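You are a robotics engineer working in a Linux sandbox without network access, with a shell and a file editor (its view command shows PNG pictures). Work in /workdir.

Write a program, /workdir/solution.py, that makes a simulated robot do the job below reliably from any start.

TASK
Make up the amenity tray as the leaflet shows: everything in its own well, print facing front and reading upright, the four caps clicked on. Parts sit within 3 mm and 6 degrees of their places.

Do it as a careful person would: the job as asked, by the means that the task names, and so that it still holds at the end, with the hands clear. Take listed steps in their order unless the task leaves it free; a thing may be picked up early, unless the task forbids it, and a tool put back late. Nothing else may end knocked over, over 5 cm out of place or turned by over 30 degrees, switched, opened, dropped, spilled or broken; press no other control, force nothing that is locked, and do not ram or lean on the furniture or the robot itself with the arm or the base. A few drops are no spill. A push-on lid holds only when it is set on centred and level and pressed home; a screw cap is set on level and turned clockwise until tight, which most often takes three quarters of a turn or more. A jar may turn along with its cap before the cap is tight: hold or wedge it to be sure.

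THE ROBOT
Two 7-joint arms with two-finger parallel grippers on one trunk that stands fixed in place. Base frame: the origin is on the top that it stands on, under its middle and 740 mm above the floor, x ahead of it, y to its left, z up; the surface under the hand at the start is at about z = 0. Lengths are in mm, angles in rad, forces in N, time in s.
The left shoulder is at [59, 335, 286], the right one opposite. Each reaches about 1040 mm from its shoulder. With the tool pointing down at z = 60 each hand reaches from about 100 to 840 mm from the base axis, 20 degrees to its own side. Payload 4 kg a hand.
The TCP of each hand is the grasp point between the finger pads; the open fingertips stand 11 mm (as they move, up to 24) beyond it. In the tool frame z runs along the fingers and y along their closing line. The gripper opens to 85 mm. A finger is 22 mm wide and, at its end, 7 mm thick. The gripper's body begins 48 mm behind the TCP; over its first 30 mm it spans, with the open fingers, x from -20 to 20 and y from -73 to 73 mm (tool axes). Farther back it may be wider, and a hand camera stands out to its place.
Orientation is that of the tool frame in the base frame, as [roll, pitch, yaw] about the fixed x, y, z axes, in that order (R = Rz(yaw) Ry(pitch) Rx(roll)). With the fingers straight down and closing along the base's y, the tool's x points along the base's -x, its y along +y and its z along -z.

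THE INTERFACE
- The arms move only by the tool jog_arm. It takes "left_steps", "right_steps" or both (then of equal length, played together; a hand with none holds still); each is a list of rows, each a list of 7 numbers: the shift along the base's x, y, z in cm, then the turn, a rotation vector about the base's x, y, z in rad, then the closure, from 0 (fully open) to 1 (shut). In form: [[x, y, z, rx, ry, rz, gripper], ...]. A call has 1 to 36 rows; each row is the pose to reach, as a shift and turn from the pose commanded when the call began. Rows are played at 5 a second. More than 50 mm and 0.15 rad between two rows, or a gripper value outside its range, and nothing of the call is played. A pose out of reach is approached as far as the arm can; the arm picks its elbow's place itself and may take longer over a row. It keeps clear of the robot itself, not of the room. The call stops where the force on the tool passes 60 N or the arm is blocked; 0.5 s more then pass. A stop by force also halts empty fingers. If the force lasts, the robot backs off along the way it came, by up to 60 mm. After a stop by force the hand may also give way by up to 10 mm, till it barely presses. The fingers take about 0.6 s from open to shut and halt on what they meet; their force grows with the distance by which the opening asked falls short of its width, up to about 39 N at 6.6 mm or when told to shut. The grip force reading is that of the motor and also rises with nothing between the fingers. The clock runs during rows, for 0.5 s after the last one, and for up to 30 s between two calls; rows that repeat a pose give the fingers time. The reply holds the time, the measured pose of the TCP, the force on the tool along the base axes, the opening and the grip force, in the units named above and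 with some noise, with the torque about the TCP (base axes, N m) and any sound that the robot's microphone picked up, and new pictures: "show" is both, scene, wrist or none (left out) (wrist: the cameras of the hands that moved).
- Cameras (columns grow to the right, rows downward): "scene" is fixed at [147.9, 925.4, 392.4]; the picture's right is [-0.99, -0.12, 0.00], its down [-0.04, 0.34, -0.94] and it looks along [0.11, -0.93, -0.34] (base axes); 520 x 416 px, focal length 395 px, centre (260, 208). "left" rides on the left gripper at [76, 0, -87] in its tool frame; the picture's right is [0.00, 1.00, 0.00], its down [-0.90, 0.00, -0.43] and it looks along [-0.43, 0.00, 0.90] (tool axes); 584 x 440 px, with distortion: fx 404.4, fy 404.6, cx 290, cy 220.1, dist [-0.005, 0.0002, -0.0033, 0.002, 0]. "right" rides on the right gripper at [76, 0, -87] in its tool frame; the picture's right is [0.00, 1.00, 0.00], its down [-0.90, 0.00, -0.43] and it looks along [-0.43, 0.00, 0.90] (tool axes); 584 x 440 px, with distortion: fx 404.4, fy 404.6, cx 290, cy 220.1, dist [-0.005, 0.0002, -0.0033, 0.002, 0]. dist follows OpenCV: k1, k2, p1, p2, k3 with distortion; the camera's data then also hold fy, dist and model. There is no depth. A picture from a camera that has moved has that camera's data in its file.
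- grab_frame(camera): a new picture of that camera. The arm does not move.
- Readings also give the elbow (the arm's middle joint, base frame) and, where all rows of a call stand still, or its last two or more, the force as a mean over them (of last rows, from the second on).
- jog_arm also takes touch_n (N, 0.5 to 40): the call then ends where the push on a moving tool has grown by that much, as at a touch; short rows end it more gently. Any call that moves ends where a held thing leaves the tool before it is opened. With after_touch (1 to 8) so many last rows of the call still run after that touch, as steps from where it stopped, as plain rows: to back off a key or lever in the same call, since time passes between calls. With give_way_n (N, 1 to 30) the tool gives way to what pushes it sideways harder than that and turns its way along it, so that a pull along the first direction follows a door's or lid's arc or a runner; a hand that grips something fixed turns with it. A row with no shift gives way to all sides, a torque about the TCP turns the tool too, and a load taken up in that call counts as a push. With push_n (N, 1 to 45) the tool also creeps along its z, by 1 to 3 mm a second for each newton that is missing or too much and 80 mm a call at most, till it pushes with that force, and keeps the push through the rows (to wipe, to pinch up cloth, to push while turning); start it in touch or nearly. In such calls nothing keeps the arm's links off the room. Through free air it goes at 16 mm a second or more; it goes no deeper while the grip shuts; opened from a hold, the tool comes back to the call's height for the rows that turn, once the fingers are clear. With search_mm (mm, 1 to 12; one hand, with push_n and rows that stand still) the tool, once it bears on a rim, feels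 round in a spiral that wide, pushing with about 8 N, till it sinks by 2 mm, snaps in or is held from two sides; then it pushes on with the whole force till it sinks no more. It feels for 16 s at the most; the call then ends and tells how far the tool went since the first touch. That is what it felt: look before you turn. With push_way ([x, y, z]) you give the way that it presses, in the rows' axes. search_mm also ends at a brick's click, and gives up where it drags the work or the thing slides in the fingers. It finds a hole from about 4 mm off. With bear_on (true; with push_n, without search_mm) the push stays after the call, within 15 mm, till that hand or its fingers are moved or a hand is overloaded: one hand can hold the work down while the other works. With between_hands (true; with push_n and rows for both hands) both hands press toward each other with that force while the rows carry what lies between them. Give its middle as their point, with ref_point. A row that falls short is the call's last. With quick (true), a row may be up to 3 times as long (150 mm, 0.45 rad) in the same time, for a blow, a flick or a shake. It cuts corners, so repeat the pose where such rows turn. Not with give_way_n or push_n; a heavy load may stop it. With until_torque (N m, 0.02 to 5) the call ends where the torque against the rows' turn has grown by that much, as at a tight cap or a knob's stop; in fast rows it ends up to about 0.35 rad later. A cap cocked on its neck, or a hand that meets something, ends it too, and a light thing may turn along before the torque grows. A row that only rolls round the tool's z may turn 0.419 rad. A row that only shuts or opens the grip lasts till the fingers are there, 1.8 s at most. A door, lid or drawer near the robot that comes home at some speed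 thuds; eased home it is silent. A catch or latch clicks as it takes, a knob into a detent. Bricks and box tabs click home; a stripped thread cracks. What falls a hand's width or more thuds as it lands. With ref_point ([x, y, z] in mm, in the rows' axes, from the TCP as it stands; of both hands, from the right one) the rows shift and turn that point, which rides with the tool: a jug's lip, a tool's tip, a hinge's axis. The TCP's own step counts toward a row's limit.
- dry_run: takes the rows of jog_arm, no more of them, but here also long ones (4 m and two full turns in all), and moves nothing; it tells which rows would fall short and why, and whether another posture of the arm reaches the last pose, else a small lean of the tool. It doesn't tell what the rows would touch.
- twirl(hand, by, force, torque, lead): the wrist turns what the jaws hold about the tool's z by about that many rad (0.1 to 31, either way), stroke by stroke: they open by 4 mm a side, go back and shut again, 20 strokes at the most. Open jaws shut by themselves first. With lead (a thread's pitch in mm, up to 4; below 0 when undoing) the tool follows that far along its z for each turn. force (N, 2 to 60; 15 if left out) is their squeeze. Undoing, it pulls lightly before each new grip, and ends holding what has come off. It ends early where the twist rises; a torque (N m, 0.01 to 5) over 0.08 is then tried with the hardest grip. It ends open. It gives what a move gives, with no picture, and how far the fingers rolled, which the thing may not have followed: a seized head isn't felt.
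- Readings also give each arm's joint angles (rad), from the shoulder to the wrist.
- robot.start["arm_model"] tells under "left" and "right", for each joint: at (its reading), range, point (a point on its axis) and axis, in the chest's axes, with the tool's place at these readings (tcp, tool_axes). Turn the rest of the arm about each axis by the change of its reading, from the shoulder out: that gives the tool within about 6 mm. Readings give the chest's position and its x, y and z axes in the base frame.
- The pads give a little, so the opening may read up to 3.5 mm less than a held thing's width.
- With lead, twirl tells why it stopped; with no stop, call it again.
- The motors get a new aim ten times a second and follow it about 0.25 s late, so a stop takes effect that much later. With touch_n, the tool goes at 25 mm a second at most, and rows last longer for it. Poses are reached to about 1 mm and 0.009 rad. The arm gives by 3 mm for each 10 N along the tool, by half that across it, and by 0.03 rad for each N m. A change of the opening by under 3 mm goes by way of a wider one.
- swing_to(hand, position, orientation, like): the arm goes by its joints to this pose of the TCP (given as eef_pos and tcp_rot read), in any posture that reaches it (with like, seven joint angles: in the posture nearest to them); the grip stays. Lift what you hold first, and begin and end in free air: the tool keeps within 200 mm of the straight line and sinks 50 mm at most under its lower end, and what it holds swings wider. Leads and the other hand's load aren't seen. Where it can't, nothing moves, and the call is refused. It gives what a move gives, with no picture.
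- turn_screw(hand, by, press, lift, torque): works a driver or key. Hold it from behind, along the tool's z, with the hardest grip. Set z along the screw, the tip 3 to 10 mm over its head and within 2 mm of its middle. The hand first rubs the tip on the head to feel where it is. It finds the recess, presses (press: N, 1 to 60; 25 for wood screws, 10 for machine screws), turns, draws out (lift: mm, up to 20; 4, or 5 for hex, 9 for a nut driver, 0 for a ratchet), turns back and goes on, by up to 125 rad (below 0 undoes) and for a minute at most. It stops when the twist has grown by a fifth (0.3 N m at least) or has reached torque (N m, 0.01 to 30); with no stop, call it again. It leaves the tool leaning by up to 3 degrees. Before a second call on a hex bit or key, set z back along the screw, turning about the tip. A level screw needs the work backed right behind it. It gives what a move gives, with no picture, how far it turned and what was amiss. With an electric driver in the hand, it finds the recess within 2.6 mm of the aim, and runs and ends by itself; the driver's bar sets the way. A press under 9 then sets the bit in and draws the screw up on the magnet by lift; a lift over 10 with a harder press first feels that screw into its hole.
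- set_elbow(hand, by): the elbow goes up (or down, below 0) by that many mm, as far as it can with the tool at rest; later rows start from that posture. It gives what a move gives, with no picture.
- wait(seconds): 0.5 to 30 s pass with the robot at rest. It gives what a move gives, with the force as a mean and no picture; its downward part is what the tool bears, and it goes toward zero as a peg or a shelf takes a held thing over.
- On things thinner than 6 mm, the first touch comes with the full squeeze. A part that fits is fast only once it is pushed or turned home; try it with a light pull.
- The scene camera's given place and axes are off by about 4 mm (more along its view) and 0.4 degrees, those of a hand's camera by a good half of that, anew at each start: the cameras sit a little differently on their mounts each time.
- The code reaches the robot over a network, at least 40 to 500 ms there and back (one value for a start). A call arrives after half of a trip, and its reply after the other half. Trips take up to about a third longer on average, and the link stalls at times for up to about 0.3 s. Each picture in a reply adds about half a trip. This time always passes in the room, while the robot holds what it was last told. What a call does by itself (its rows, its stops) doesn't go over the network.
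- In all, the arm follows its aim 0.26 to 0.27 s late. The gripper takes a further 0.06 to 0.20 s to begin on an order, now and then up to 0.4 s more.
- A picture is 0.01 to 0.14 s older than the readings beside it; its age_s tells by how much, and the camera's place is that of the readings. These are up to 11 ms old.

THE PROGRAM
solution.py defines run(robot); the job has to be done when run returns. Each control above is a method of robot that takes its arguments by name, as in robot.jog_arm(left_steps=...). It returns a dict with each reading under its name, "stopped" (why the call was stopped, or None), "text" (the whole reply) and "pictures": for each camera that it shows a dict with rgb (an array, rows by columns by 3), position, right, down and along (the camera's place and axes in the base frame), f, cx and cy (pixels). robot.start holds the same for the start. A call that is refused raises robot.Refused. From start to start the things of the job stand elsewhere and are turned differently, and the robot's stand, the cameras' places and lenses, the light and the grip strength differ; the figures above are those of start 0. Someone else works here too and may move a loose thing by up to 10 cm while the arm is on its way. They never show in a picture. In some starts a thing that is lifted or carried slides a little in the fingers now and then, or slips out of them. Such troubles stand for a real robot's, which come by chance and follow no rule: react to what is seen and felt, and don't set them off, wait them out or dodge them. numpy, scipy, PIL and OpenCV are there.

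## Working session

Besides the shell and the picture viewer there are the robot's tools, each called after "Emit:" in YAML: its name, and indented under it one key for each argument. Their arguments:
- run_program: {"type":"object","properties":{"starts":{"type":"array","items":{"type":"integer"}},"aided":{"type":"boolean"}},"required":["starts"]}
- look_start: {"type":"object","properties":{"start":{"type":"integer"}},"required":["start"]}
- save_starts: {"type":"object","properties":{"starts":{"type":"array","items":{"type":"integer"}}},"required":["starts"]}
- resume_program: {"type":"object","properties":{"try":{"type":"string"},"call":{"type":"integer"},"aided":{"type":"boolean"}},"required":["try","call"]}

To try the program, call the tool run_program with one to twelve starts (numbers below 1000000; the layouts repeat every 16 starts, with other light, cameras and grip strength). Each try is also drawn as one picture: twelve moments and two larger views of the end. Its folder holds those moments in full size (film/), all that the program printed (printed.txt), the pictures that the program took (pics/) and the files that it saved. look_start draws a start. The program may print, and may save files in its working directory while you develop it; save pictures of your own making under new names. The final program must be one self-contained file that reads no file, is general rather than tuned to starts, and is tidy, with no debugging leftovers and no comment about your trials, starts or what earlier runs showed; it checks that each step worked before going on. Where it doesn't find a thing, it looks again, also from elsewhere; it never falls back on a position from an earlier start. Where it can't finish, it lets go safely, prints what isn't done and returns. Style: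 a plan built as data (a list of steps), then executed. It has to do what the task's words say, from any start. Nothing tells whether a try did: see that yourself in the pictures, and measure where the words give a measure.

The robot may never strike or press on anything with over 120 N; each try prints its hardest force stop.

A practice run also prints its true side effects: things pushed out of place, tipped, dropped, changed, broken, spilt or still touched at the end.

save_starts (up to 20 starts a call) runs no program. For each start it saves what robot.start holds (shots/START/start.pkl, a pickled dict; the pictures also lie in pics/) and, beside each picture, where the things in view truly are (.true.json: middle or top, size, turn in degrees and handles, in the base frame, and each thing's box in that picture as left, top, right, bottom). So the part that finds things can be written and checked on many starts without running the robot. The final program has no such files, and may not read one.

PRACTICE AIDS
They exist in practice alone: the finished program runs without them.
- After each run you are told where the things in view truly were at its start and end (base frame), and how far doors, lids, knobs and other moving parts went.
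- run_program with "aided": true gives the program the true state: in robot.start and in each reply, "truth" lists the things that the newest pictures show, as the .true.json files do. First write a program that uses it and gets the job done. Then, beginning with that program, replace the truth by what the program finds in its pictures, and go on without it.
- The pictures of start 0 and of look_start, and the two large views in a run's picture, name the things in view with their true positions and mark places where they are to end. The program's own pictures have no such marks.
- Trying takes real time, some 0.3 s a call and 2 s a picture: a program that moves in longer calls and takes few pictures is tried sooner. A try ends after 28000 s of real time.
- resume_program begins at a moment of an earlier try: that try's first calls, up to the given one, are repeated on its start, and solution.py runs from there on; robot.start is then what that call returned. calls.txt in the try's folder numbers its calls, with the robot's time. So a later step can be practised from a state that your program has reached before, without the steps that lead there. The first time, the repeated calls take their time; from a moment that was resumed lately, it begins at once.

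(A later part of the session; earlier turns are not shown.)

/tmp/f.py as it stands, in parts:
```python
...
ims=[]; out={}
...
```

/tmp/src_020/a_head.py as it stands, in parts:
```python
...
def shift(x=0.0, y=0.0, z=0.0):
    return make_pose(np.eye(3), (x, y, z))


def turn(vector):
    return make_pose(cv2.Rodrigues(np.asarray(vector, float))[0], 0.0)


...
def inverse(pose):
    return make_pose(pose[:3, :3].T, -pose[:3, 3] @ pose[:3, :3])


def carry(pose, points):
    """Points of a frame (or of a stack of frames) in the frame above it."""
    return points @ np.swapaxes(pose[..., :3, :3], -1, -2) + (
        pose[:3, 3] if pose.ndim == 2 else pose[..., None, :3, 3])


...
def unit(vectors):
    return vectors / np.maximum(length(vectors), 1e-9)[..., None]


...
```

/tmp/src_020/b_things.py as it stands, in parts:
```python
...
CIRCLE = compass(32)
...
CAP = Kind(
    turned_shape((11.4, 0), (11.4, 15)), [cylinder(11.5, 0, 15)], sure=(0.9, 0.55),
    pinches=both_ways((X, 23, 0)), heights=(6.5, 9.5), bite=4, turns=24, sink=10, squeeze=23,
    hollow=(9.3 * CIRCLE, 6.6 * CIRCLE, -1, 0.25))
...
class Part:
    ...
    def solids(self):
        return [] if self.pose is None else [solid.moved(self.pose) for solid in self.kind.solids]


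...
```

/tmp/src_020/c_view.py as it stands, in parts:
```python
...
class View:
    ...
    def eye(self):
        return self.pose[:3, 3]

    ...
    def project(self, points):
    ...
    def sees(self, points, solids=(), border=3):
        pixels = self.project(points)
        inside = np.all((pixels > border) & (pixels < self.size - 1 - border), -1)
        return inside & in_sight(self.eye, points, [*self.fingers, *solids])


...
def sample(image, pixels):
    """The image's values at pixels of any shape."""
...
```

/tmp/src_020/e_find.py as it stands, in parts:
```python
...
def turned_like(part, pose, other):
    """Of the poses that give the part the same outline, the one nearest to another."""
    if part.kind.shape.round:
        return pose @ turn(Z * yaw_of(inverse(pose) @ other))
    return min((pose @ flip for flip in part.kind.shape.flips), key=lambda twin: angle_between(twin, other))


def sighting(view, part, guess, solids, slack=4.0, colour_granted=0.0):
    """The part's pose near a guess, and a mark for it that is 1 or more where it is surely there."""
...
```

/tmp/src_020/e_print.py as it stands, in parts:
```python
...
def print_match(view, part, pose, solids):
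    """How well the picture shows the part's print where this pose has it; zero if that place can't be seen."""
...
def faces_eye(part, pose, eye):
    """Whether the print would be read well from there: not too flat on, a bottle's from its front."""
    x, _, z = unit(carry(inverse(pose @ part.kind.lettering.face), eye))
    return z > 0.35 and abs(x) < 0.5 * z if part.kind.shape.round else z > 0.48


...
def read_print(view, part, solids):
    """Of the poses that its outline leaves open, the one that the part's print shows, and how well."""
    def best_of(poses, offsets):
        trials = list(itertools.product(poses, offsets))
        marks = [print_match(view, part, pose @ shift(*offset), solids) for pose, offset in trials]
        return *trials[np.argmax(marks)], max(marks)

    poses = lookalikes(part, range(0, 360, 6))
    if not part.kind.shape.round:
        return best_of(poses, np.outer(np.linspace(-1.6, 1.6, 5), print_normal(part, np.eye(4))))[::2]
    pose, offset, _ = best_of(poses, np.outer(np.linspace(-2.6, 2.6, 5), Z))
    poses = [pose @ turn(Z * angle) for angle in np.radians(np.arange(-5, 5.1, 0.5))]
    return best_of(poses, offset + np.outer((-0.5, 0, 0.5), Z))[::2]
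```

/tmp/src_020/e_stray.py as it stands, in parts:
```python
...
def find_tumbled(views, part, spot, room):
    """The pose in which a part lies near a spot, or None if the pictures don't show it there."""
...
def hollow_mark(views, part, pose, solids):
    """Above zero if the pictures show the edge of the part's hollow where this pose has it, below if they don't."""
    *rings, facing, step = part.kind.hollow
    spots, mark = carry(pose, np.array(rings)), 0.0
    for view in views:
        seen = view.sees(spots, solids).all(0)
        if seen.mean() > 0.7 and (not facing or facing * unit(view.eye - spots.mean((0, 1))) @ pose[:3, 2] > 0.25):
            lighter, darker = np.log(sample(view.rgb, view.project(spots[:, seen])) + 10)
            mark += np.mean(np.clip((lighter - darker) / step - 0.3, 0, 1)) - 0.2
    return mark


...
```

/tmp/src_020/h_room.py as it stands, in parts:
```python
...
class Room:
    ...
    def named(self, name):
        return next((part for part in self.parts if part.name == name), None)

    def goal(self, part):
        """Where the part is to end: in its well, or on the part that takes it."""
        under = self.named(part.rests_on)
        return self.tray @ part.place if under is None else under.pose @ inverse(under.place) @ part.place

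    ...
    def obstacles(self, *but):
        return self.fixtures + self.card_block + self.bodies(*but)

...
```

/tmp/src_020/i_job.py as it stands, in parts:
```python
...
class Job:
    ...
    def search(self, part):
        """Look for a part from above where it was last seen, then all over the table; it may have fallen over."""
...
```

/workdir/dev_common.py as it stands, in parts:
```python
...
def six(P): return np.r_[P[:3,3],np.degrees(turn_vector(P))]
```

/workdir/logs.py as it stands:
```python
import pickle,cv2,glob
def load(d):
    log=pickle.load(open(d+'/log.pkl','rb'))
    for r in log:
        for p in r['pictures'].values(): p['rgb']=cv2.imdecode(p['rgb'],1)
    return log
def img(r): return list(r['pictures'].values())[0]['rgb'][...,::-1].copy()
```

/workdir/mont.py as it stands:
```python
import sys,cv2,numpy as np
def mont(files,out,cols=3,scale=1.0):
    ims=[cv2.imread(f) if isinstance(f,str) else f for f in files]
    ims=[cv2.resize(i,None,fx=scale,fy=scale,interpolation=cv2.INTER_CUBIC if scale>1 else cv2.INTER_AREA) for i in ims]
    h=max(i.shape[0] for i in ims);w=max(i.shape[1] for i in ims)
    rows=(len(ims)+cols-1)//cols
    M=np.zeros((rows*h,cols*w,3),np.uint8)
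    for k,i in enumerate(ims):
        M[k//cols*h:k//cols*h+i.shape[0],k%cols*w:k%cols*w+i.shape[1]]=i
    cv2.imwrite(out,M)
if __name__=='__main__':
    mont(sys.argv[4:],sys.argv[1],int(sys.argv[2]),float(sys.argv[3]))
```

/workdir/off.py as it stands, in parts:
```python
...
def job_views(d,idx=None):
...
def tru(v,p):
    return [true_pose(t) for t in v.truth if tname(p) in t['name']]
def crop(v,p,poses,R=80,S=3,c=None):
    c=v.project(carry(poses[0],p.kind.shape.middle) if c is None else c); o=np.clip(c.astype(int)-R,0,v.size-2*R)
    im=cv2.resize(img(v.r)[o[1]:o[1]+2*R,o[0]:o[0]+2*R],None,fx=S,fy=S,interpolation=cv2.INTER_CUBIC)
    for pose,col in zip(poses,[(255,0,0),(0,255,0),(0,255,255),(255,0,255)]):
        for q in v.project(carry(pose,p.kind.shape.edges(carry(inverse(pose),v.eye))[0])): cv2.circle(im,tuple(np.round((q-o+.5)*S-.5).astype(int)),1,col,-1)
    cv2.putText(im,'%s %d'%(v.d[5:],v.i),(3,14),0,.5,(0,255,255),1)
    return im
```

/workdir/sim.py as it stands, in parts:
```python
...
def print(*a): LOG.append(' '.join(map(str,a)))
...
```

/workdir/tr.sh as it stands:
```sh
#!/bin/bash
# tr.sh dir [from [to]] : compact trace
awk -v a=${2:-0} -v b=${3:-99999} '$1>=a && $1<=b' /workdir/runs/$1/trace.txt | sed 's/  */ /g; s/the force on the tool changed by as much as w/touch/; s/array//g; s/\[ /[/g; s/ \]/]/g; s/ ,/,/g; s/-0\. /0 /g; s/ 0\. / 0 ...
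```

```bash
cd /workdir && cat > /tmp/a.py <<'E'
from off import *
vs=job_views('runs/020_start51',[111,112,113,114,119,126]); ims=[]
for i,v in vs.items():
    p=v.room.named('body lotion'); T=tru(v,p)[0]
    p.pose=T
    print(i,v.arm.side,v.eye.round(),'true-pose mark',read_print(v,p,v.room.solids(p))[1], [round(print_match(v,p,T@shift(z=z),v.room.solids(p)),2) for z in np.arange(-3,3.1,.5)])
    P,m=sighting(v,p,v.room.goal(p),v.room.solids(p),1.0)
    print('   ',six(inverse(T)@P),[round(print_match(v,p,P@shift(z=z),v.room.solids(p)),2) for z in np.arange(-6,6.1,1)])
    ims.append(crop(v,p,[T,P],R=70,S=3))
cv2.imwrite('v/a.png',np.vstack([np.hstack(ims[:3]),np.hstack(ims[3:])]))
E
cp /tmp/a.py a_.py; python a_.py; ./tr.sh 020_start51 | grep "survey\| tray" | awk '$1<60 || $1>445' | cut -c1-170
```

```text
111 right [ 401. -129.  230.] true-pose mark 0.6773454344738284 [np.float64(-0.45), np.float64(-0.5), np.float64(-0.5), np.float64(-0.45), np.float64(-0.33), np.float64(-0.15), np.float64(0.08), np.float64(0.32), np.float64(0.52), np.float64(0.63), np.float64(0.63), np.float64(0.51), np.float64(0.31)]
    [-1.05 -0.67  0.    0.    0.   -0.24] [np.float64(0.46), np.float64(0.25), np.float64(-0.07), np.float64(-0.37), np.float64(-0.55), np.float64(-0.57), np.float64(-0.32), np.float64(0.23), np.float64(0.73), np.float64(0.76), np.float64(0.28), np.float64(-0.28), np.float64(-0.61)]
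112 right [394. -82. 229.] true-pose mark 0.6288113593311502 [np.float64(-0.42), np.float64(-0.47), np.float64(-0.47), np.float64(-0.44), np.float64(-0.35), np.float64(-0.21), np.float64(-0.02), np.float64(0.21), np.float64(0.42), np.float64(0.57), np.float64(0.6), np.float64(0.53), np.float64(0.36)]
    [-1.37 -2.11  0.    0.    0.    0.21] [np.float64(0.17), np.float64(0.45), np.float64(0.44), np.float64(0.2), np.float64(-0.12), np.float64(-0.4), np.float64(-0.54), np.float64(-0.52), np.float64(-0.23), np.float64(0.31), np.float64(0.74), np.float64(0.67), np.float64(0.15)]
113 right [388. -59. 230.] true-pose mark 0.6077716307985445 [np.float64(-0.34), np.float64(-0.41), np.float64(-0.45), np.float64(-0.46), np.float64(-0.41), np.float64(-0.32), np.float64(-0.17), np.float64(0.03), np.float64(0.25), np.float64(0.45), np.float64(0.56), np.float64(0.57), np.float64(0.46)]
    [-1.35 -2.08  0.    0.    0.    0.38] [np.float64(0.0), np.float64(0.36), np.float64(0.47), np.float64(0.31), np.float64(0.02), np.float64(-0.28), np.float64(-0.48), np.float64(-0.54), np.float64(-0.37), np.float64(0.09), np.float64(0.6), np.float64(0.72), np.float64(0.34)]
114 right [ 396. -106.  230.] true-pose mark 0.6016950679803947 [np.float64(-0.38), np.float64(-0.45), np.float64(-0.48), np.float64(-0.46), np.float64(-0.39), np.float64(-0.26), np.float64(-0.08), np.float64(0.15), np.float64(0.36), np.float64(0.51), np.float64(0.57), np.float64(0.52), np.float64(0.39)]
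    [-1.49 -2.16  0.    0.    0.    0.56] [np.float64(0.06), np.float64(0.39), np.float64(0.47), np.float64(0.29), np.float64(-0.02), np.float64(-0.33), np.float64(-0.52), np.float64(-0.56), np.float64(-0.36), np.float64(0.16), np.float64(0.69), np.float64(0.76), np.float64(0.31)]
119 left [391. -80. 235.] true-pose mark 0.6510090592875776 [np.float64(-0.33), np.float64(-0.41), np.float64(-0.46), np.float64(-0.48), np.float64(-0.44), np.float64(-0.34), np.float64(-0.17), np.float64(0.06), np.float64(0.29), np.float64(0.49), np.float64(0.61), np.float64(0.62), np.float64(0.51)]
    [ 1.34  0.8   0.    0.    0.   26.63] [np.float64(0.21), np.float64(-0.07), np.float64(-0.31), np.float64(-0.44), np.float64(-0.45), np.float64(-0.26), np.float64(0.11), np.float64(0.42), np.float64(0.42), np.float64(0.1), np.float64(-0.3), np.float64(-0.53), np.float64(-0.53)]
126 left [391. -82. 234.] true-pose mark 0.5941815875579707 [np.float64(-0.48), np.float64(-0.45), np.float64(-0.39), np.float64(-0.27), np.float64(-0.1), np.float64(0.11), np.float64(0.31), np.float64(0.48), np.float64(0.56), np.float64(0.54), np.float64(0.43), np.float64(0.25), np.float64(0.04)]
    [ 1.46  0.28  0.    0.    0.   -2.44] [np.float64(-0.07), np.float64(-0.35), np.float64(-0.51), np.float64(-0.54), np.float64(-0.37), np.float64(0.1), np.float64(0.62), np.float64(0.78), np.float64(0.44), np.float64(-0.14), np.float64(-0.57), np.float64(-0.69), np.float64(-0.51)]
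 39 13 tray [1.05 2.31 0.7] 0.95
 52 17 tray [1.92 -0.64 -0.11] 0.94
 52 17 survey [([1.9, 2.5, -0.52, 0.12, -0.04, -0.05]), ([0.64, 0.03, 0.62, -0.1, 0.09, -0.27])] [269.82 -65.36 100.59] missing []
 450 109 tray [0.25 -0.25 0.1] 0.90
 452 110 tray [0.23 -0.12 -0.01] 0.66
 452 110 tray [0. 0.01 0.] 0.67
 454 111 tray [0.06 -1.65 0.17] 0.59
 454 111 tray [-0.07 0.29 0.28] 0.62
 456 112 tray [0.32 0.06 0.16] 0.55
 458 113 tray [0.02 0.19 0.19] 0.56
 460 114 tray [0.07 0.11 -0.07] 0.62
 472 117 tray [0.09 0.38 0.09] 0.87
 484 119 tray [0.13 -1.58 0.62] 0.65
 486 120 tray [0.22 -0.16 0.17] 0.64
 488 121 tray [0.18 0.19 -0.2] 0.63
 498 124 tray [-0.23 1.53 -0.68] 0.81
 511 126 tray [-0.11 -1.19 0.75] 0.63
 511 126 tray [0.2 0.02 0.01] 0.64
 511 126 tray [0 0 -0.] 0.64
 511 126 tray [0 0 0.] 0.64
 511 126 tray [0. 0 0.] 0.64
 511 126 tray [-0.03 0 -0.] 0.65
 511 126 tray [0.04 0.01 -0.] 0.65
 513 127 tray [-0.31 0.87 -0.65] 0.81
 515 128 tray [-0.14 0.14 -0.11] 0.81
 515 128 tray [0 0 -0.] 0.81
 515 128 tray [0 0 -0.] 0.81
 517 129 tray [0.27 0.06 0.04] 0.69
 517 129 tray [-0.01 -0.01 0.] 0.69
 519 130 tray [-0.03 0.44 -0.03] 0.81
 519 130 tray [0 0 -0.] 0.81
 521 130 PRINT The tray is made up.
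```

View /workdir/v/a.png

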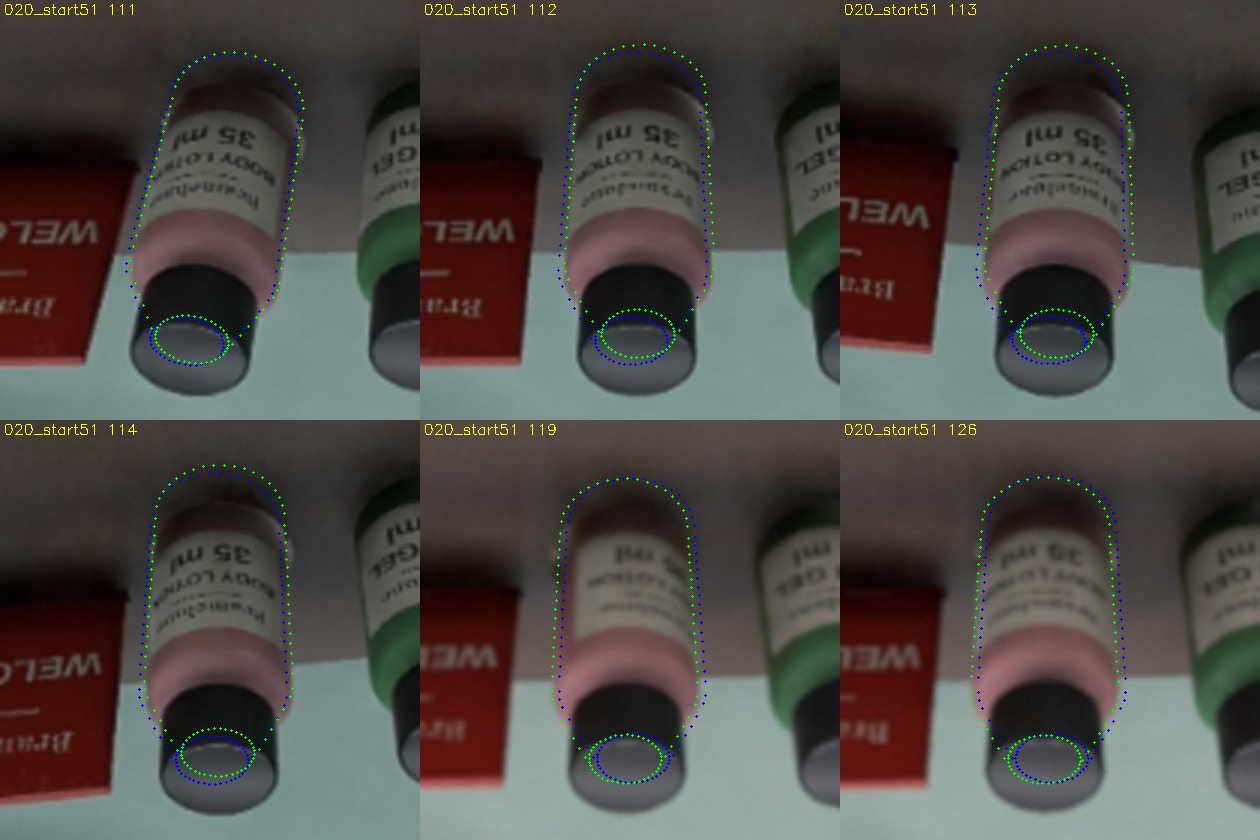

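```bash
cd /workdir && cat > a_.py <<'E'
from off import *
import collections
B=('shampoo','conditioner','bath gel','body lotion'); zs=np.arange(-7,7.1,.5); out=[]
for d in sorted(glob.glob('runs/020_*')):
    vs=job_views(d,lambda r:r['tag'] in B and r.get('in_hand') is None and r['tag'] in r['placed']); row=[]
    for i,v in vs.items():
        p=v.room.named(v.tag); T=tru(v,p)
        if not T or not faces_eye(p,T[0],v.eye): continue
        P,m=sighting(v,p,v.room.goal(p),v.room.solids(p),1.0); P=turned_like(p,P,T[0])
        ms=[print_match(v,p,P@shift(z=z),v.room.solids(p)) for z in zs]
        row.append('%g:%.2f'%(zs[np.argmax(ms)],max(ms)))
    print(d[-2:],' '.join(row))
E
OMP_NUM_THREADS=1 python a_.py
```

```text
48 1:0.83 2:0.84 1:0.84 1:0.83 0.5:0.83 2:0.83 2.5:0.82 0.5:0.84 1.5:0.81
49 1:0.84 1.5:0.83 1:0.83 1:0.82 2:0.84 2:0.83
50 0.5:0.84 1:0.83 1:0.84 0.5:0.82 1:0.83 1:0.84 1:0.85 0.5:0.85 1:0.84 1:0.80 1.5:0.83 2.5:0.80 2:0.82 1:0.83 0.5:0.85 1:0.84 1:0.84 1.5:0.86 2.5:0.82 2:0.84 2.5:0.83 1:0.81
51 1.5:0.82 1:0.83 1.5:0.82 1.5:0.81 1.5:0.81 4.5:0.78 4.5:0.73 4.5:0.80 4:0.76 1:0.79
52 0.5:0.82 1.5:0.82 1:0.83 1:0.85 1:0.82 1:0.83 1:0.84 2.5:0.82 2:0.83
53 1:0.84 1:0.84 1:0.85 1:0.84 1:0.83 1:0.82 1:0.84 1.5:0.84 2.5:0.83
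54 0.5:0.82 0.5:0.80 0.5:0.77 1:0.83 1.5:0.84 1:0.83 2:0.82 2:0.83 2.5:0.80 1:0.83Traceback (most recent call last):
  File "/workdir/a_.py", line 5, in <module>
    vs=job_views(d,lambda r:r['tag'] in B and r.get('in_hand') is None and r['tag'] in r['placed']); row=[]
  File "/workdir/off.py", line 25, in job_views
    if idx is not None and not (idx(r) if callable(idx) else i in idx): continue
                                ~~~^^^
  File "/workdir/a_.py", line 5, in <lambda>
    vs=job_views(d,lambda r:r['tag'] in B and r.get('in_hand') is None and r['tag'] in r['placed']); row=[]
                                                                                       ~^^^^^^^^^^
KeyError: 'placed'
```

```bash
cd /workdir && cat > b_.py <<'E'
from off import *
vs=job_views('runs/020_start50',[75,76,77]); ims=[]
p=vs[77].room.named('cap of the conditioner'); room=vs[77].room
P=find_tumbled(list(vs.values()),p,np.array([310,310,18.]),room)
up=P @ shift(*CAP.shape.middle) @ turn(X * np.pi) @ shift(*-CAP.shape.middle)
for i,v in vs.items():
    print(i,[hollow_mark([v],p,Q,room.obstacles(p)) for Q in (P,up)],[-unit(v.eye-Q[:3,3])@Q[:3,2] for Q in (P,up)])
    ims.append(np.clip(crop(v,p,[],R=35,S=6,c=carry(P,CAP.shape.middle))*1.6,0,255).astype(np.uint8))
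cv2.imwrite('v/a.png',np.hstack(ims[:3]))
E
OMP_NUM_THREADS=1 python b_.py
```

```text
75 [np.float32(0.1611125), 0.0] [np.float64(0.32608906751270533), np.float64(-0.37011811426912955)]
76 [0.0, 0.0] [np.float64(-0.27790307540076514), np.float64(0.23070366198731543)]
77 [0.0, 0.0] [np.float64(-0.16751940048834016), np.float64(0.11842639246221859)]
```

View /workdir/v/a.png

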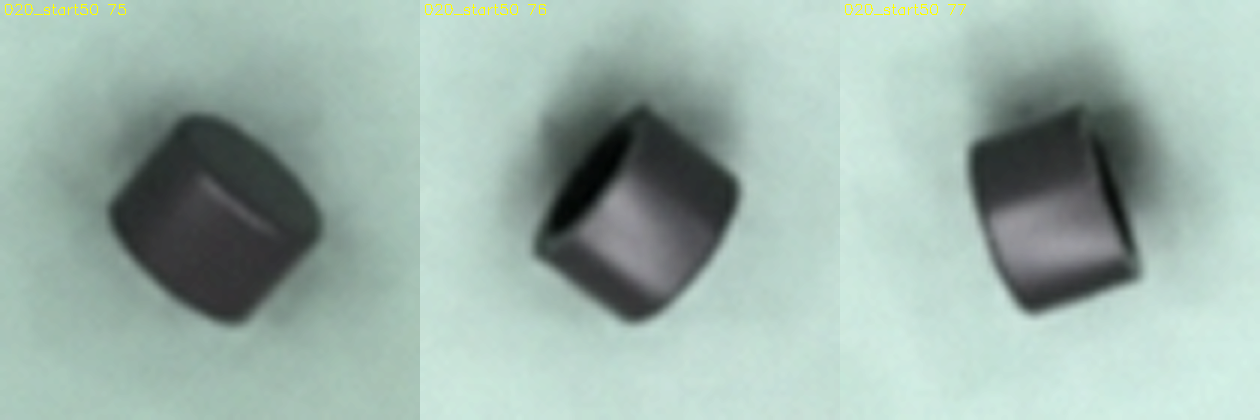

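```bash
cd /workdir && cat /tmp/f.sh; ls drops | grep -i "cap" | head -40; cat > b_.py <<'E'
from off import *
import re
cases=[]
for f in sorted(glob.glob('runs/01[7-9]_*/trace.txt')+glob.glob('runs/02*_*/trace.txt')):
    cur=None
    for l in open(f):
        m=re.search(r'===== (.*) t=',l)
        if m: cur=m.group(1)
        m=re.search(r'^ *\d+ +(\d+) +tumbled (\d) \[(.*?)\]',l)
        if m and cur.startswith('cap of') and 'False' not in l: cases.append((f[:-10],int(m.group(1)),int(m.group(2)),cur,np.array(m.group(3).split(),float)))
out=[]
for d,i,n,name,spot in cases:
    vs=list(job_views(d,range(i-n+1,i+1)).values()); room=vs[-1].room; p=room.named(name)
    P=find_tumbled(vs,p,spot,room)
    if P is not None: out.append((d,i,n,name,P))
pickle.dump(out,open('/tmp/capcases.pkl','wb')); print(len(cases),len(out))
E
OMP_NUM_THREADS=1 python b_.py
```

```text
cd /workdir; export OMP_NUM_THREADS=1 OPENBLAS_NUM_THREADS=1; python3 /tmp/f.py 0 "$@" > /tmp/f0.txt 2>&1 & python3 /tmp/f.py 1 "$@" > /tmp/f1.txt 2>&1; wait; cat /tmp/f0.txt /tmp/f1.txt | grep -v "no truth" | sort -t_ -k2 | sed 's/  */ /g'
13_capofthebathge
13_capofthebodylo
13_capofthecondit
15_capoftheshampo
3_capofthebathge
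3_capofthebodylo
3_capoftheshampo
5_showercapbox
9_capofthebodylo
9_capofthecondit
9_capoftheshampo
9_showercapbox
14 14
```

```bash
cd /workdir && cat /tmp/f.py; cat > b_.py <<'E'
from off import *
cases=pickle.load(open('/tmp/capcases.pkl','rb')); ims=[]
for d,i,n,name,P in cases:
    vs=list(job_views(d,range(i-n+1,i+1)).values()); room=vs[-1].room; p=room.named(name)
    up=P @ shift(*CAP.shape.middle) @ turn(X * np.pi) @ shift(*-CAP.shape.middle); s=''
    for Q in (P,up):
        s+=' || '
        for v in vs:
            f=-unit(v.eye-Q[:3,3])@Q[:3,2]
            if f<0.08: continue
            spots=carry(Q,np.array([9.3*CIRCLE,6.6*CIRCLE,5*CIRCLE])); seen=v.sees(spots,room.obstacles(p)).all(0)
            if seen.mean()<.7: continue
            a,b,c=np.log(sample(v.rgb,v.project(spots[:,seen]))+10)
            s+=' f%.2f old%.2f med%.2f med5 %.2f;'%(f,np.mean(np.clip((a-b)/.25-.3,0,1))-.2,np.median(a-b),np.median(a-c))
    print(d[5:],i,round(P[2,2],1),s)
    ims+=[np.clip(crop(v,p,[],R=30,S=2,c=carry(P,CAP.shape.middle))*1.6,0,255).astype(np.uint8) for v in (vs+vs)[:3]]
ims+=[ims[0]*0]*(-len(ims)%12)
cv2.imwrite('v/a.png',np.vstack([np.hstack(ims[i:i+12]) for i in range(0,len(ims),12)]))
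E
OMP_NUM_THREADS=1 python b_.py
```

```text
exec(open('/workdir/off.py').read())
ims=[]; out={}
for d in sorted(glob.glob('drops/*'),key=lambda d:d.split('_')[1])[int(sys.argv[1])::2]:
    if sys.argv[2:] and not any(a in d for a in sys.argv[2:]): continue
    vs=list(job_views(d).values()); room=vs[0].room; p=room.named(vs[0].tag[5:]); room.in_hand=None
    known=[q.middle for q in room.parts if q.pose is not None and q.kind is p.kind and q is not p]
    tr=[t for t in vs[0].truth if tname(p) in t['name'] and all(length(m-t['centre'])>8 for m in known)]
    if not tr or len(vs)<3: print(d,'no truth',len(vs)); continue
    c0=vs[1].on_level(vs[1].centre,15); t=min(tr,key=lambda t:length(c0-t['centre'])); c=np.array(t['centre']); t0=time.time()
    sp=Evidence(vs[0],p,room).spots(p); room=vs[-1].room; p=room.named(p.name); ev=[Evidence(v,p,room) for v in vs]; s=min(sp or [c+.1],key=lambda s:length(s-c))
    if length(s-c)>60: s=c+.1
    p.pose=None; P=find_tumbled(vs,p,s,room); out[d]=P; m=sup=0
    if P is None: print(d,"NONE"); continue
    if length(carry(P,p.kind.shape.middle)-c)<3 and abs(abs(np.degrees(lean_of(P))-90)-abs(t["tilt"]-90))<5: print("ok"); continue
    gs=[(0,P)]
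    print('%-18s n%d %d d%2d m %.2f sup %.2f err %s tilt %3d/%3d foot %4.1f %.0fs'%(d[6:],len(vs),len(sp),length((s-c)[:2]),m,sup,(carry(P,p.kind.shape.middle)-c).round(1),np.degrees(lean_of(P)),t['tilt'],p.kind.shape.foot(P),time.time()-t0),flush=True)
    cv2.imwrite('v/d_%s.png'%d[6:],np.vstack([np.hstack([crop(v,p,[P,gs[0][1]],100,2,c) for v in vs[1:]]),np.hstack([cv2.resize(np.dstack([np.uint8(127+127*e.votes)]*3),(400,300)) for e in ev[1:]])]))
pickle.dump(out,open('/tmp/poses%s.pkl'%sys.argv[1],'wb'))
017_start32 54 0.0  ||  f0.33 old0.80 med0.67 med5 0.75; ||  f0.37 old-0.13 med0.04 med5 0.05;
017_start32 65 -1.0  ||  f0.89 old0.27 med0.13 med5 -0.07; f0.89 old0.77 med1.26 med5 1.31; f0.89 old0.78 med1.32 med5 1.33; || 
017_start32 73 0.0  ||  f0.41 old0.73 med0.59 med5 0.68; ||  f0.29 old0.11 med0.05 med5 0.05;
017_start32 84 1.0  ||  ||  f0.89 old-0.20 med-0.00 med5 -0.00; f0.89 old-0.20 med-0.13 med5 -0.20; f0.90 old-0.20 med-0.15 med5 -0.23;
017_start35 99 1.0  ||  ||  f0.89 old-0.20 med-0.01 med5 -0.01; f0.89 old-0.20 med-0.06 med5 -0.11; f0.90 old-0.20 med-0.09 med5 -0.14;
017_start36 53 1.0  ||  ||  f0.90 old-0.12 med0.01 med5 0.02; f0.90 old-0.20 med-0.15 med5 -0.20; f0.90 old-0.20 med-0.13 med5 -0.19;
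017_start37 58 1.0  ||  ||  f0.90 old-0.19 med-0.01 med5 -0.01; f0.89 old-0.20 med-0.13 med5 -0.21;
017_start38 112 -1.0  ||  f0.90 old0.29 med0.15 med5 -0.03; f0.90 old0.67 med1.03 med5 1.10; f0.89 old0.77 med1.26 med5 1.28; || 
017_start38 120 0.0  ||  f0.35 old0.77 med0.67 med5 0.71; ||  f0.35 old-0.06 med-0.01 med5 0.01;
017_start39 84 -1.0  ||  f0.90 old0.29 med0.15 med5 -0.10; f0.89 old0.71 med1.12 med5 1.14; f0.89 old0.80 med1.39 med5 1.41; || 
017_start39 92 -0.0  ||  f0.35 old0.67 med0.60 med5 0.58; ||  f0.35 old-0.20 med-0.03 med5 -0.04;
020_start50 77 -0.0  ||  f0.33 old0.16 med0.06 med5 0.08; ||  f0.23 old0.80 med0.71 med5 0.93; f0.12 old0.59 med0.35 med5 0.52;
020_start50 89 -1.0  ||  f0.90 old0.29 med0.16 med5 0.03; f0.90 old0.75 med1.18 med5 1.07; f0.90 old0.80 med1.42 med5 1.41; || 
020_start50 97 0.0  ||  f0.27 old0.80 med0.66 med5 0.85; f0.10 old0.31 med0.19 med5 0.29; ||  f0.40 old-0.11 med0.04 med5 0.06;
```

View /workdir/v/a.png

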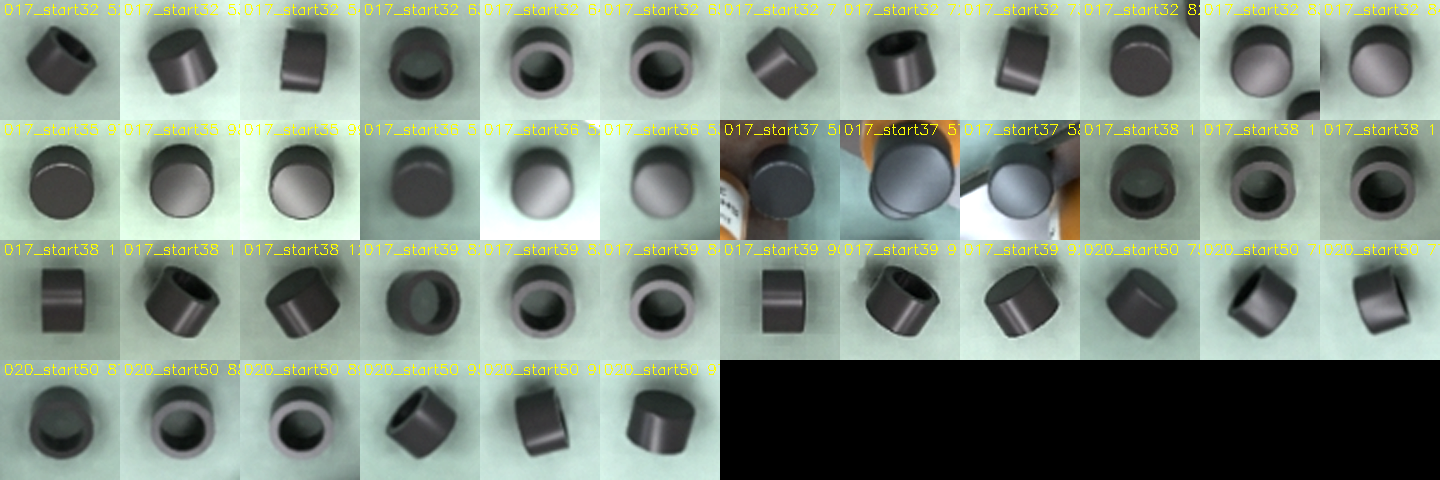

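```bash
cd /workdir && sed -i 's/@ pose\[:3, 2\] > 0.25):/@ pose[:3, 2] > 0.15):/' src/e_stray.py && sed -i 's/np.linspace(-2.6, 2.6, 5), Z/np.linspace(-2.6, 5.2, 7), Z/' src/e_print.py && diff -r /tmp/src_020 src; ./tr.sh 020_start52 50 135 | grep -v " tray" | cut -c1-170; echo;  ./tr.sh 020_start52 315 400 | grep -v " tray" | cut -c1-170
```

```text
diff -r /tmp/src_020/e_print.py src/e_print.py
47c47
<     pose, offset, _ = best_of(poses, np.outer(np.linspace(-2.6, 2.6, 5), Z))
---
>     pose, offset, _ = best_of(poses, np.outer(np.linspace(-2.6, 5.2, 7), Z))
diff -r /tmp/src_020/e_stray.py src/e_stray.py
108c108
<         if seen.mean() > 0.7 and (not facing or facing * unit(view.eye - spots.mean((0, 1))) @ pose[:3, 2] > 0.25):
---
>         if seen.mean() > 0.7 and (not facing or facing * unit(view.eye - spots.mean((0, 1))) @ pose[:3, 2] > 0.15):
 51 17 survey [([-0.42, -0.1, -1.89, -0.02, 0.11, -0.01]), ([0.08, -1.36, -4.62, -0.13, 0.04, -0.2])] [320.03 50.41 -89.99] missing []
 51 17 ===== shampoo t=97.5
 53 18 sight3.0 [95.24 176.87 0 0 0 0.] moved [0.52 1.33 0.] mark 1.29 sup 0.90 TRUE-EST [-0.2 -0.9 0.] yaw 100.0 tilt 0
 53 18 print [0. 0 57.] 0.34 TRUE-EST [-0.2 -0.9 0.] yaw 43.0 tilt 0
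 55 19 sight3.0 [95.05 176.38 0 0 0 57.] moved [-0.51 -0.1 0.] mark 1.25 sup 0.87 TRUE-EST [0 -0.4 0.] yaw 43.0 tilt 0
 55 19 print [0. 0 44.5] 0.85 TRUE-EST [0 -0.4 0.] yaw -1.5 tilt 0
 57 20 sight3.0 [95.12 176.02 0 0 0 101.5] moved [-0.37 0 0.] mark 1.26 sup 0.89 TRUE-EST [-0.1 0 0.] yaw -1.5 tilt 0
 57 20 print [0. 0 -1.] 0.86 TRUE-EST [-0.1 0 0.] yaw -0.5 tilt 0
 57 20 hold ('right', 30, ([97., 176., 53., -15., -1., -169.]), ([376., 220., 59., 0., -10., 0.]))
 61 21 sight3.0 [95.05 174.78 0 0 0 100.5] moved [-1.21 0.3 0.] mark 1.27 sup 0.89 TRUE-EST [0 1.2 0.] yaw -0.5 tilt 0
 64 22 sight1.5 moved [0 -0.43 0.] mark 0.00 sup 0.82 TRUE-EST [-0.5 1.1 0.] yaw -0.5 tilt 0
 68 23 load [0.44 0.53 -0.35 0.5 -0.02 -0.] sup 0.80 w 30.00 TRUE-EST [-1.1 0.4 -0.3] yaw 0.4 tilt 0
 71 23 move {'push_n': 6, 'touch_n': 2.5} [0.23 -0.23 18.62 0.09 0.01 -0.37] w 29.70 touch 
 72 23 move {'push_n': 3, 'search_mm': 3} [-0.71 -3.09 18.66 0.9 0.28 -0.72] w 29.70 
 75 24 load [-0.32 -0.98 3.05 -1.35 0.01 -0.] sup 0.51 w 29.70 TRUE-EST [1.4 0.5 -22.] yaw -8.9 tilt 1
 93 24 move {'push_n': 6, 'touch_n': 2.5} [-0.89 0.63 21.63 0.12 0.19 -0.15] w 29.70 touch 
 94 24 move {'push_n': 3, 'search_mm': 4} [0.01 -2.07 21.57 0.92 0.04 2.23] w 29.70 
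 95 24 PRINT shampoo: it has slid in the fingers, or something is in its place
 96 24 move {'touch_n': 3} [-1.59 -2.17 21.39 1.27 -0.08 2.09] w 29.70 touch 
 109 28 UNWIND [-1.707, 0.583, -1.527, 1.55, 0.574, 1.56, 1.424] [-0.81, 0.178, -0.028, 1.587, 0.005, 1.381, 2.028] None
 111 29 tumbled 3 [392. 221. 18.] sup 0.70 (([377., 221., 6., 0., -0., -92.]), np.float64(6.0)) TRUE-EST [0.2 0.3 -0.] yaw -6.1 tilt 0
 115 30 sight3.0 [376.88 220.64 6. 0 0 -91.9] moved [0.05 0.04 0.] mark 1.31 sup 0.92 TRUE-EST [0.1 0.4 -0.] yaw -6.1 tilt 0
 115 30 print [0 0 -5.] 0.85 TRUE-EST [0.1 0.4 -0.] yaw -1.1 tilt 0
 115 30 hold ('left', 30, ([377., 221., 60., -0., -0., 23.]), ([377., 219., 60., 0., 0., 30.]))
 119 31 sight3.0 [376.77 222.09 6. 0 0 -96.9] moved [-1.43 -0.29 0.] mark 1.35 sup 0.95 TRUE-EST [0.2 -1.1 -0.] yaw -1.1 tilt 0
 123 32 sight1.5 moved [-0.35 0.29 0.] mark 0.00 sup 0.85 TRUE-EST [-0.1 -1.4 -0.] yaw -1.1 tilt 0
 127 33 load [-0.51 -0.12 0.33 0.12 0.01 -0.] sup 0.88 w 29.30 TRUE-EST [-0.8 -0.8 -0.7] yaw -1.6 tilt 0
 130 33 move {'push_n': 6, 'touch_n': 2.5} [-0.33 -0.48 0.63 -0.11 -0.16 0.06] w 29.30 touch 
 133 34 check

 317 79 move {'push_n': 6, 'touch_n': 2.5} [-0.07 0.05 0.42 0.02 0.1 -0.37] w 22.60 touch 
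 318 79 move {'push_n': 10} [0.49 0.19 -0.87 0.13 0.17 -0.28] w 22.60 snap
 319 79 move {'push_n': 1} [0.66 -0.21 -0.69 -0.09 0.03 -0.35] w 22.60 
 322 80 check
 322 80 sight1.0 [377.81 81.97 68. 0 0 -89.37] moved [0.29 -0.46 0.] mark 1.03 sup 0.93 TRUE-EST [0.2 0 -0.5] yaw -1.6 tilt 0
 322 80 ===== welcome card t=665.2
 324 81 sight3.0 [478.52 19.1 3. 0 0 -110.97] moved [0.16 -1.42 -0.96] mark 1.72 sup 0.94 TRUE-EST [0.5 -0.1 0.] yaw -0.0 tilt 0
 324 81 print [0. 0 0.] 0.87 TRUE-EST [0.5 -0.1 0.] yaw -0.0 tilt 0
 324 81 hold ('right', 3, ([479., 19., 67., -0., -0., -111.]), ([386., 31., 70., 0., 0., -90.]))
 327 81 UNWIND [-1.59, 0.34, -1.091, 1.567, 0.305, 1.417, 1.714] [-0.794, 0.178, -0.012, 1.588, 0.007, 1.381, 2.021] None
 329 82 sight3.0 [478.39 18.26 3. 0 0 -110.58] moved [0.83 0.19 0.39] mark 1.77 sup 0.97 TRUE-EST [0.6 0.7 0.] yaw -0.4 tilt 0
 332 83 sight1.5 moved [0.47 0.33 -0.49] mark 0.00 sup 0.96 TRUE-EST [0.5 1.3 0.] yaw 0.1 tilt 0
 336 84 load [-0.15 -0.31 0.34 -0.06 0.22 0.04] sup 0.75 w 2.80 TRUE-EST [0 0.7 0.3] yaw -0.3 tilt 0
 344 84 move {'push_n': 6, 'touch_n': 2.5} [0.61 -0.54 12.24 -0.15 0.11 0.11] w 2.80 touch 
 345 84 move {'push_n': 3, 'search_mm': 3} [-0.29 -0.24 0.14 -0.15 0.11 0.11] w 2.80 it sank and bears again, or is held from two 
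 348 85 check
 350 86 sight1.0 [389.58 29.2 6. 0 0 -90.09] moved [0.6 4.46 -0.32] mark 1.80 sup 0.99 TRUE-EST [-1.6 0.8 0.] yaw 0.1 tilt 4
 352 87 sight1.0 [389.53 29.23 6. 0 0 -89.69] moved [0.49 4.38 0.07] mark 1.80 sup 0.99 TRUE-EST [-1.5 0.8 0.] yaw -0.3 tilt 4
 354 88 sight1.0 [389.57 29.06 6. 0 0 -89.95] moved [0.8 4.34 -0.18] mark 1.81 sup 0.99 TRUE-EST [-1.6 0.9 0.] yaw -0.1 tilt 4
 354 88 PRINT welcome card: it does not sit in its place
 363 92 tumbled 3 [403. 29. 18.] sup 0.78 (([385., 29., 6., -3., 3., -90.]), np.float64(6.0)) TRUE-EST [0.4 1. -0.] yaw -0.1 tilt 4
 365 93 sight3.0 [384.64 28.92 6.14 -3.5 3.39 -89.45] moved [0 -0.31 0.35] mark 1.80 sup 0.99 TRUE-EST [0.7 1. -0.] yaw -0.5 tilt 4
 365 93 print [0. 0 0.] 0.85 TRUE-EST [0.7 1. -0.] yaw -0.5 tilt 4
 365 93 hold ('left', 3, ([390., 29., 70., 3., 4., 90.]), ([385., 30., 70., 0., 0., 90.]))
 369 94 sight3.0 [384.89 30.43 6.14 -3.5 3.39 -89.44] moved [-1.51 0.27 0.01] mark 1.82 sup 1.00 TRUE-EST [0.4 -0.5 -0.] yaw -0.5 tilt 4
 373 95 sight1.5 moved [0.03 0.28 -0.33] mark 0.00 sup 0.97 TRUE-EST [0.1 -0.4 -0.] yaw -0.2 tilt 4
 377 96 load [-0.09 -0.69 -0.18 -0.07 0.14 -0.07] sup 0.94 w 2.70 TRUE-EST [0.4 0 -0.4] yaw -0.0 tilt 0
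 379 96 move {'push_n': 6, 'touch_n': 2.5} [0.09 0 -0.3 -0.39 0.03 -0.12] w 2.70 touch 
 382 97 check
 384 98 sight1.0 [385.83 31.31 6. 0 0 -89.55] moved [-0.27 0.34 0.28] mark 1.82 sup 1.00 TRUE-EST [0.2 -0.3 0.] yaw -0.5 tilt 0
 384 98 print [0. 0 0.] 0.87 TRUE-EST [0.2 -0.3 0.] yaw -0.5 tilt 0
 384 98 ===== left glass t=788.0
 384 98 hold ('right', 56, ([560., -189., 76., -0., -0., -105.]), ([370., -34., 82., -0., -0., -105.]))
 388 99 sight3.0 [560.01 -189.51 0 0 0 0.] moved [0.04 -0.14 0.] mark 1.14 sup 1.00 TRUE-EST [0 0.5 0.5] yaw 3.0 tilt 0
 391 100 sight1.5 moved [0.17 -0.05 0.] mark 0.00 sup 0.99 TRUE-EST [-0.2 0.6 0.5] yaw 3.0 tilt 0
 395 101 load [0.42 0.38 0.43 0 -0.04 0.] sup 0.91 w 55.20 TRUE-EST [-0.4 0.9 0.1] yaw 93.7 tilt 0
```

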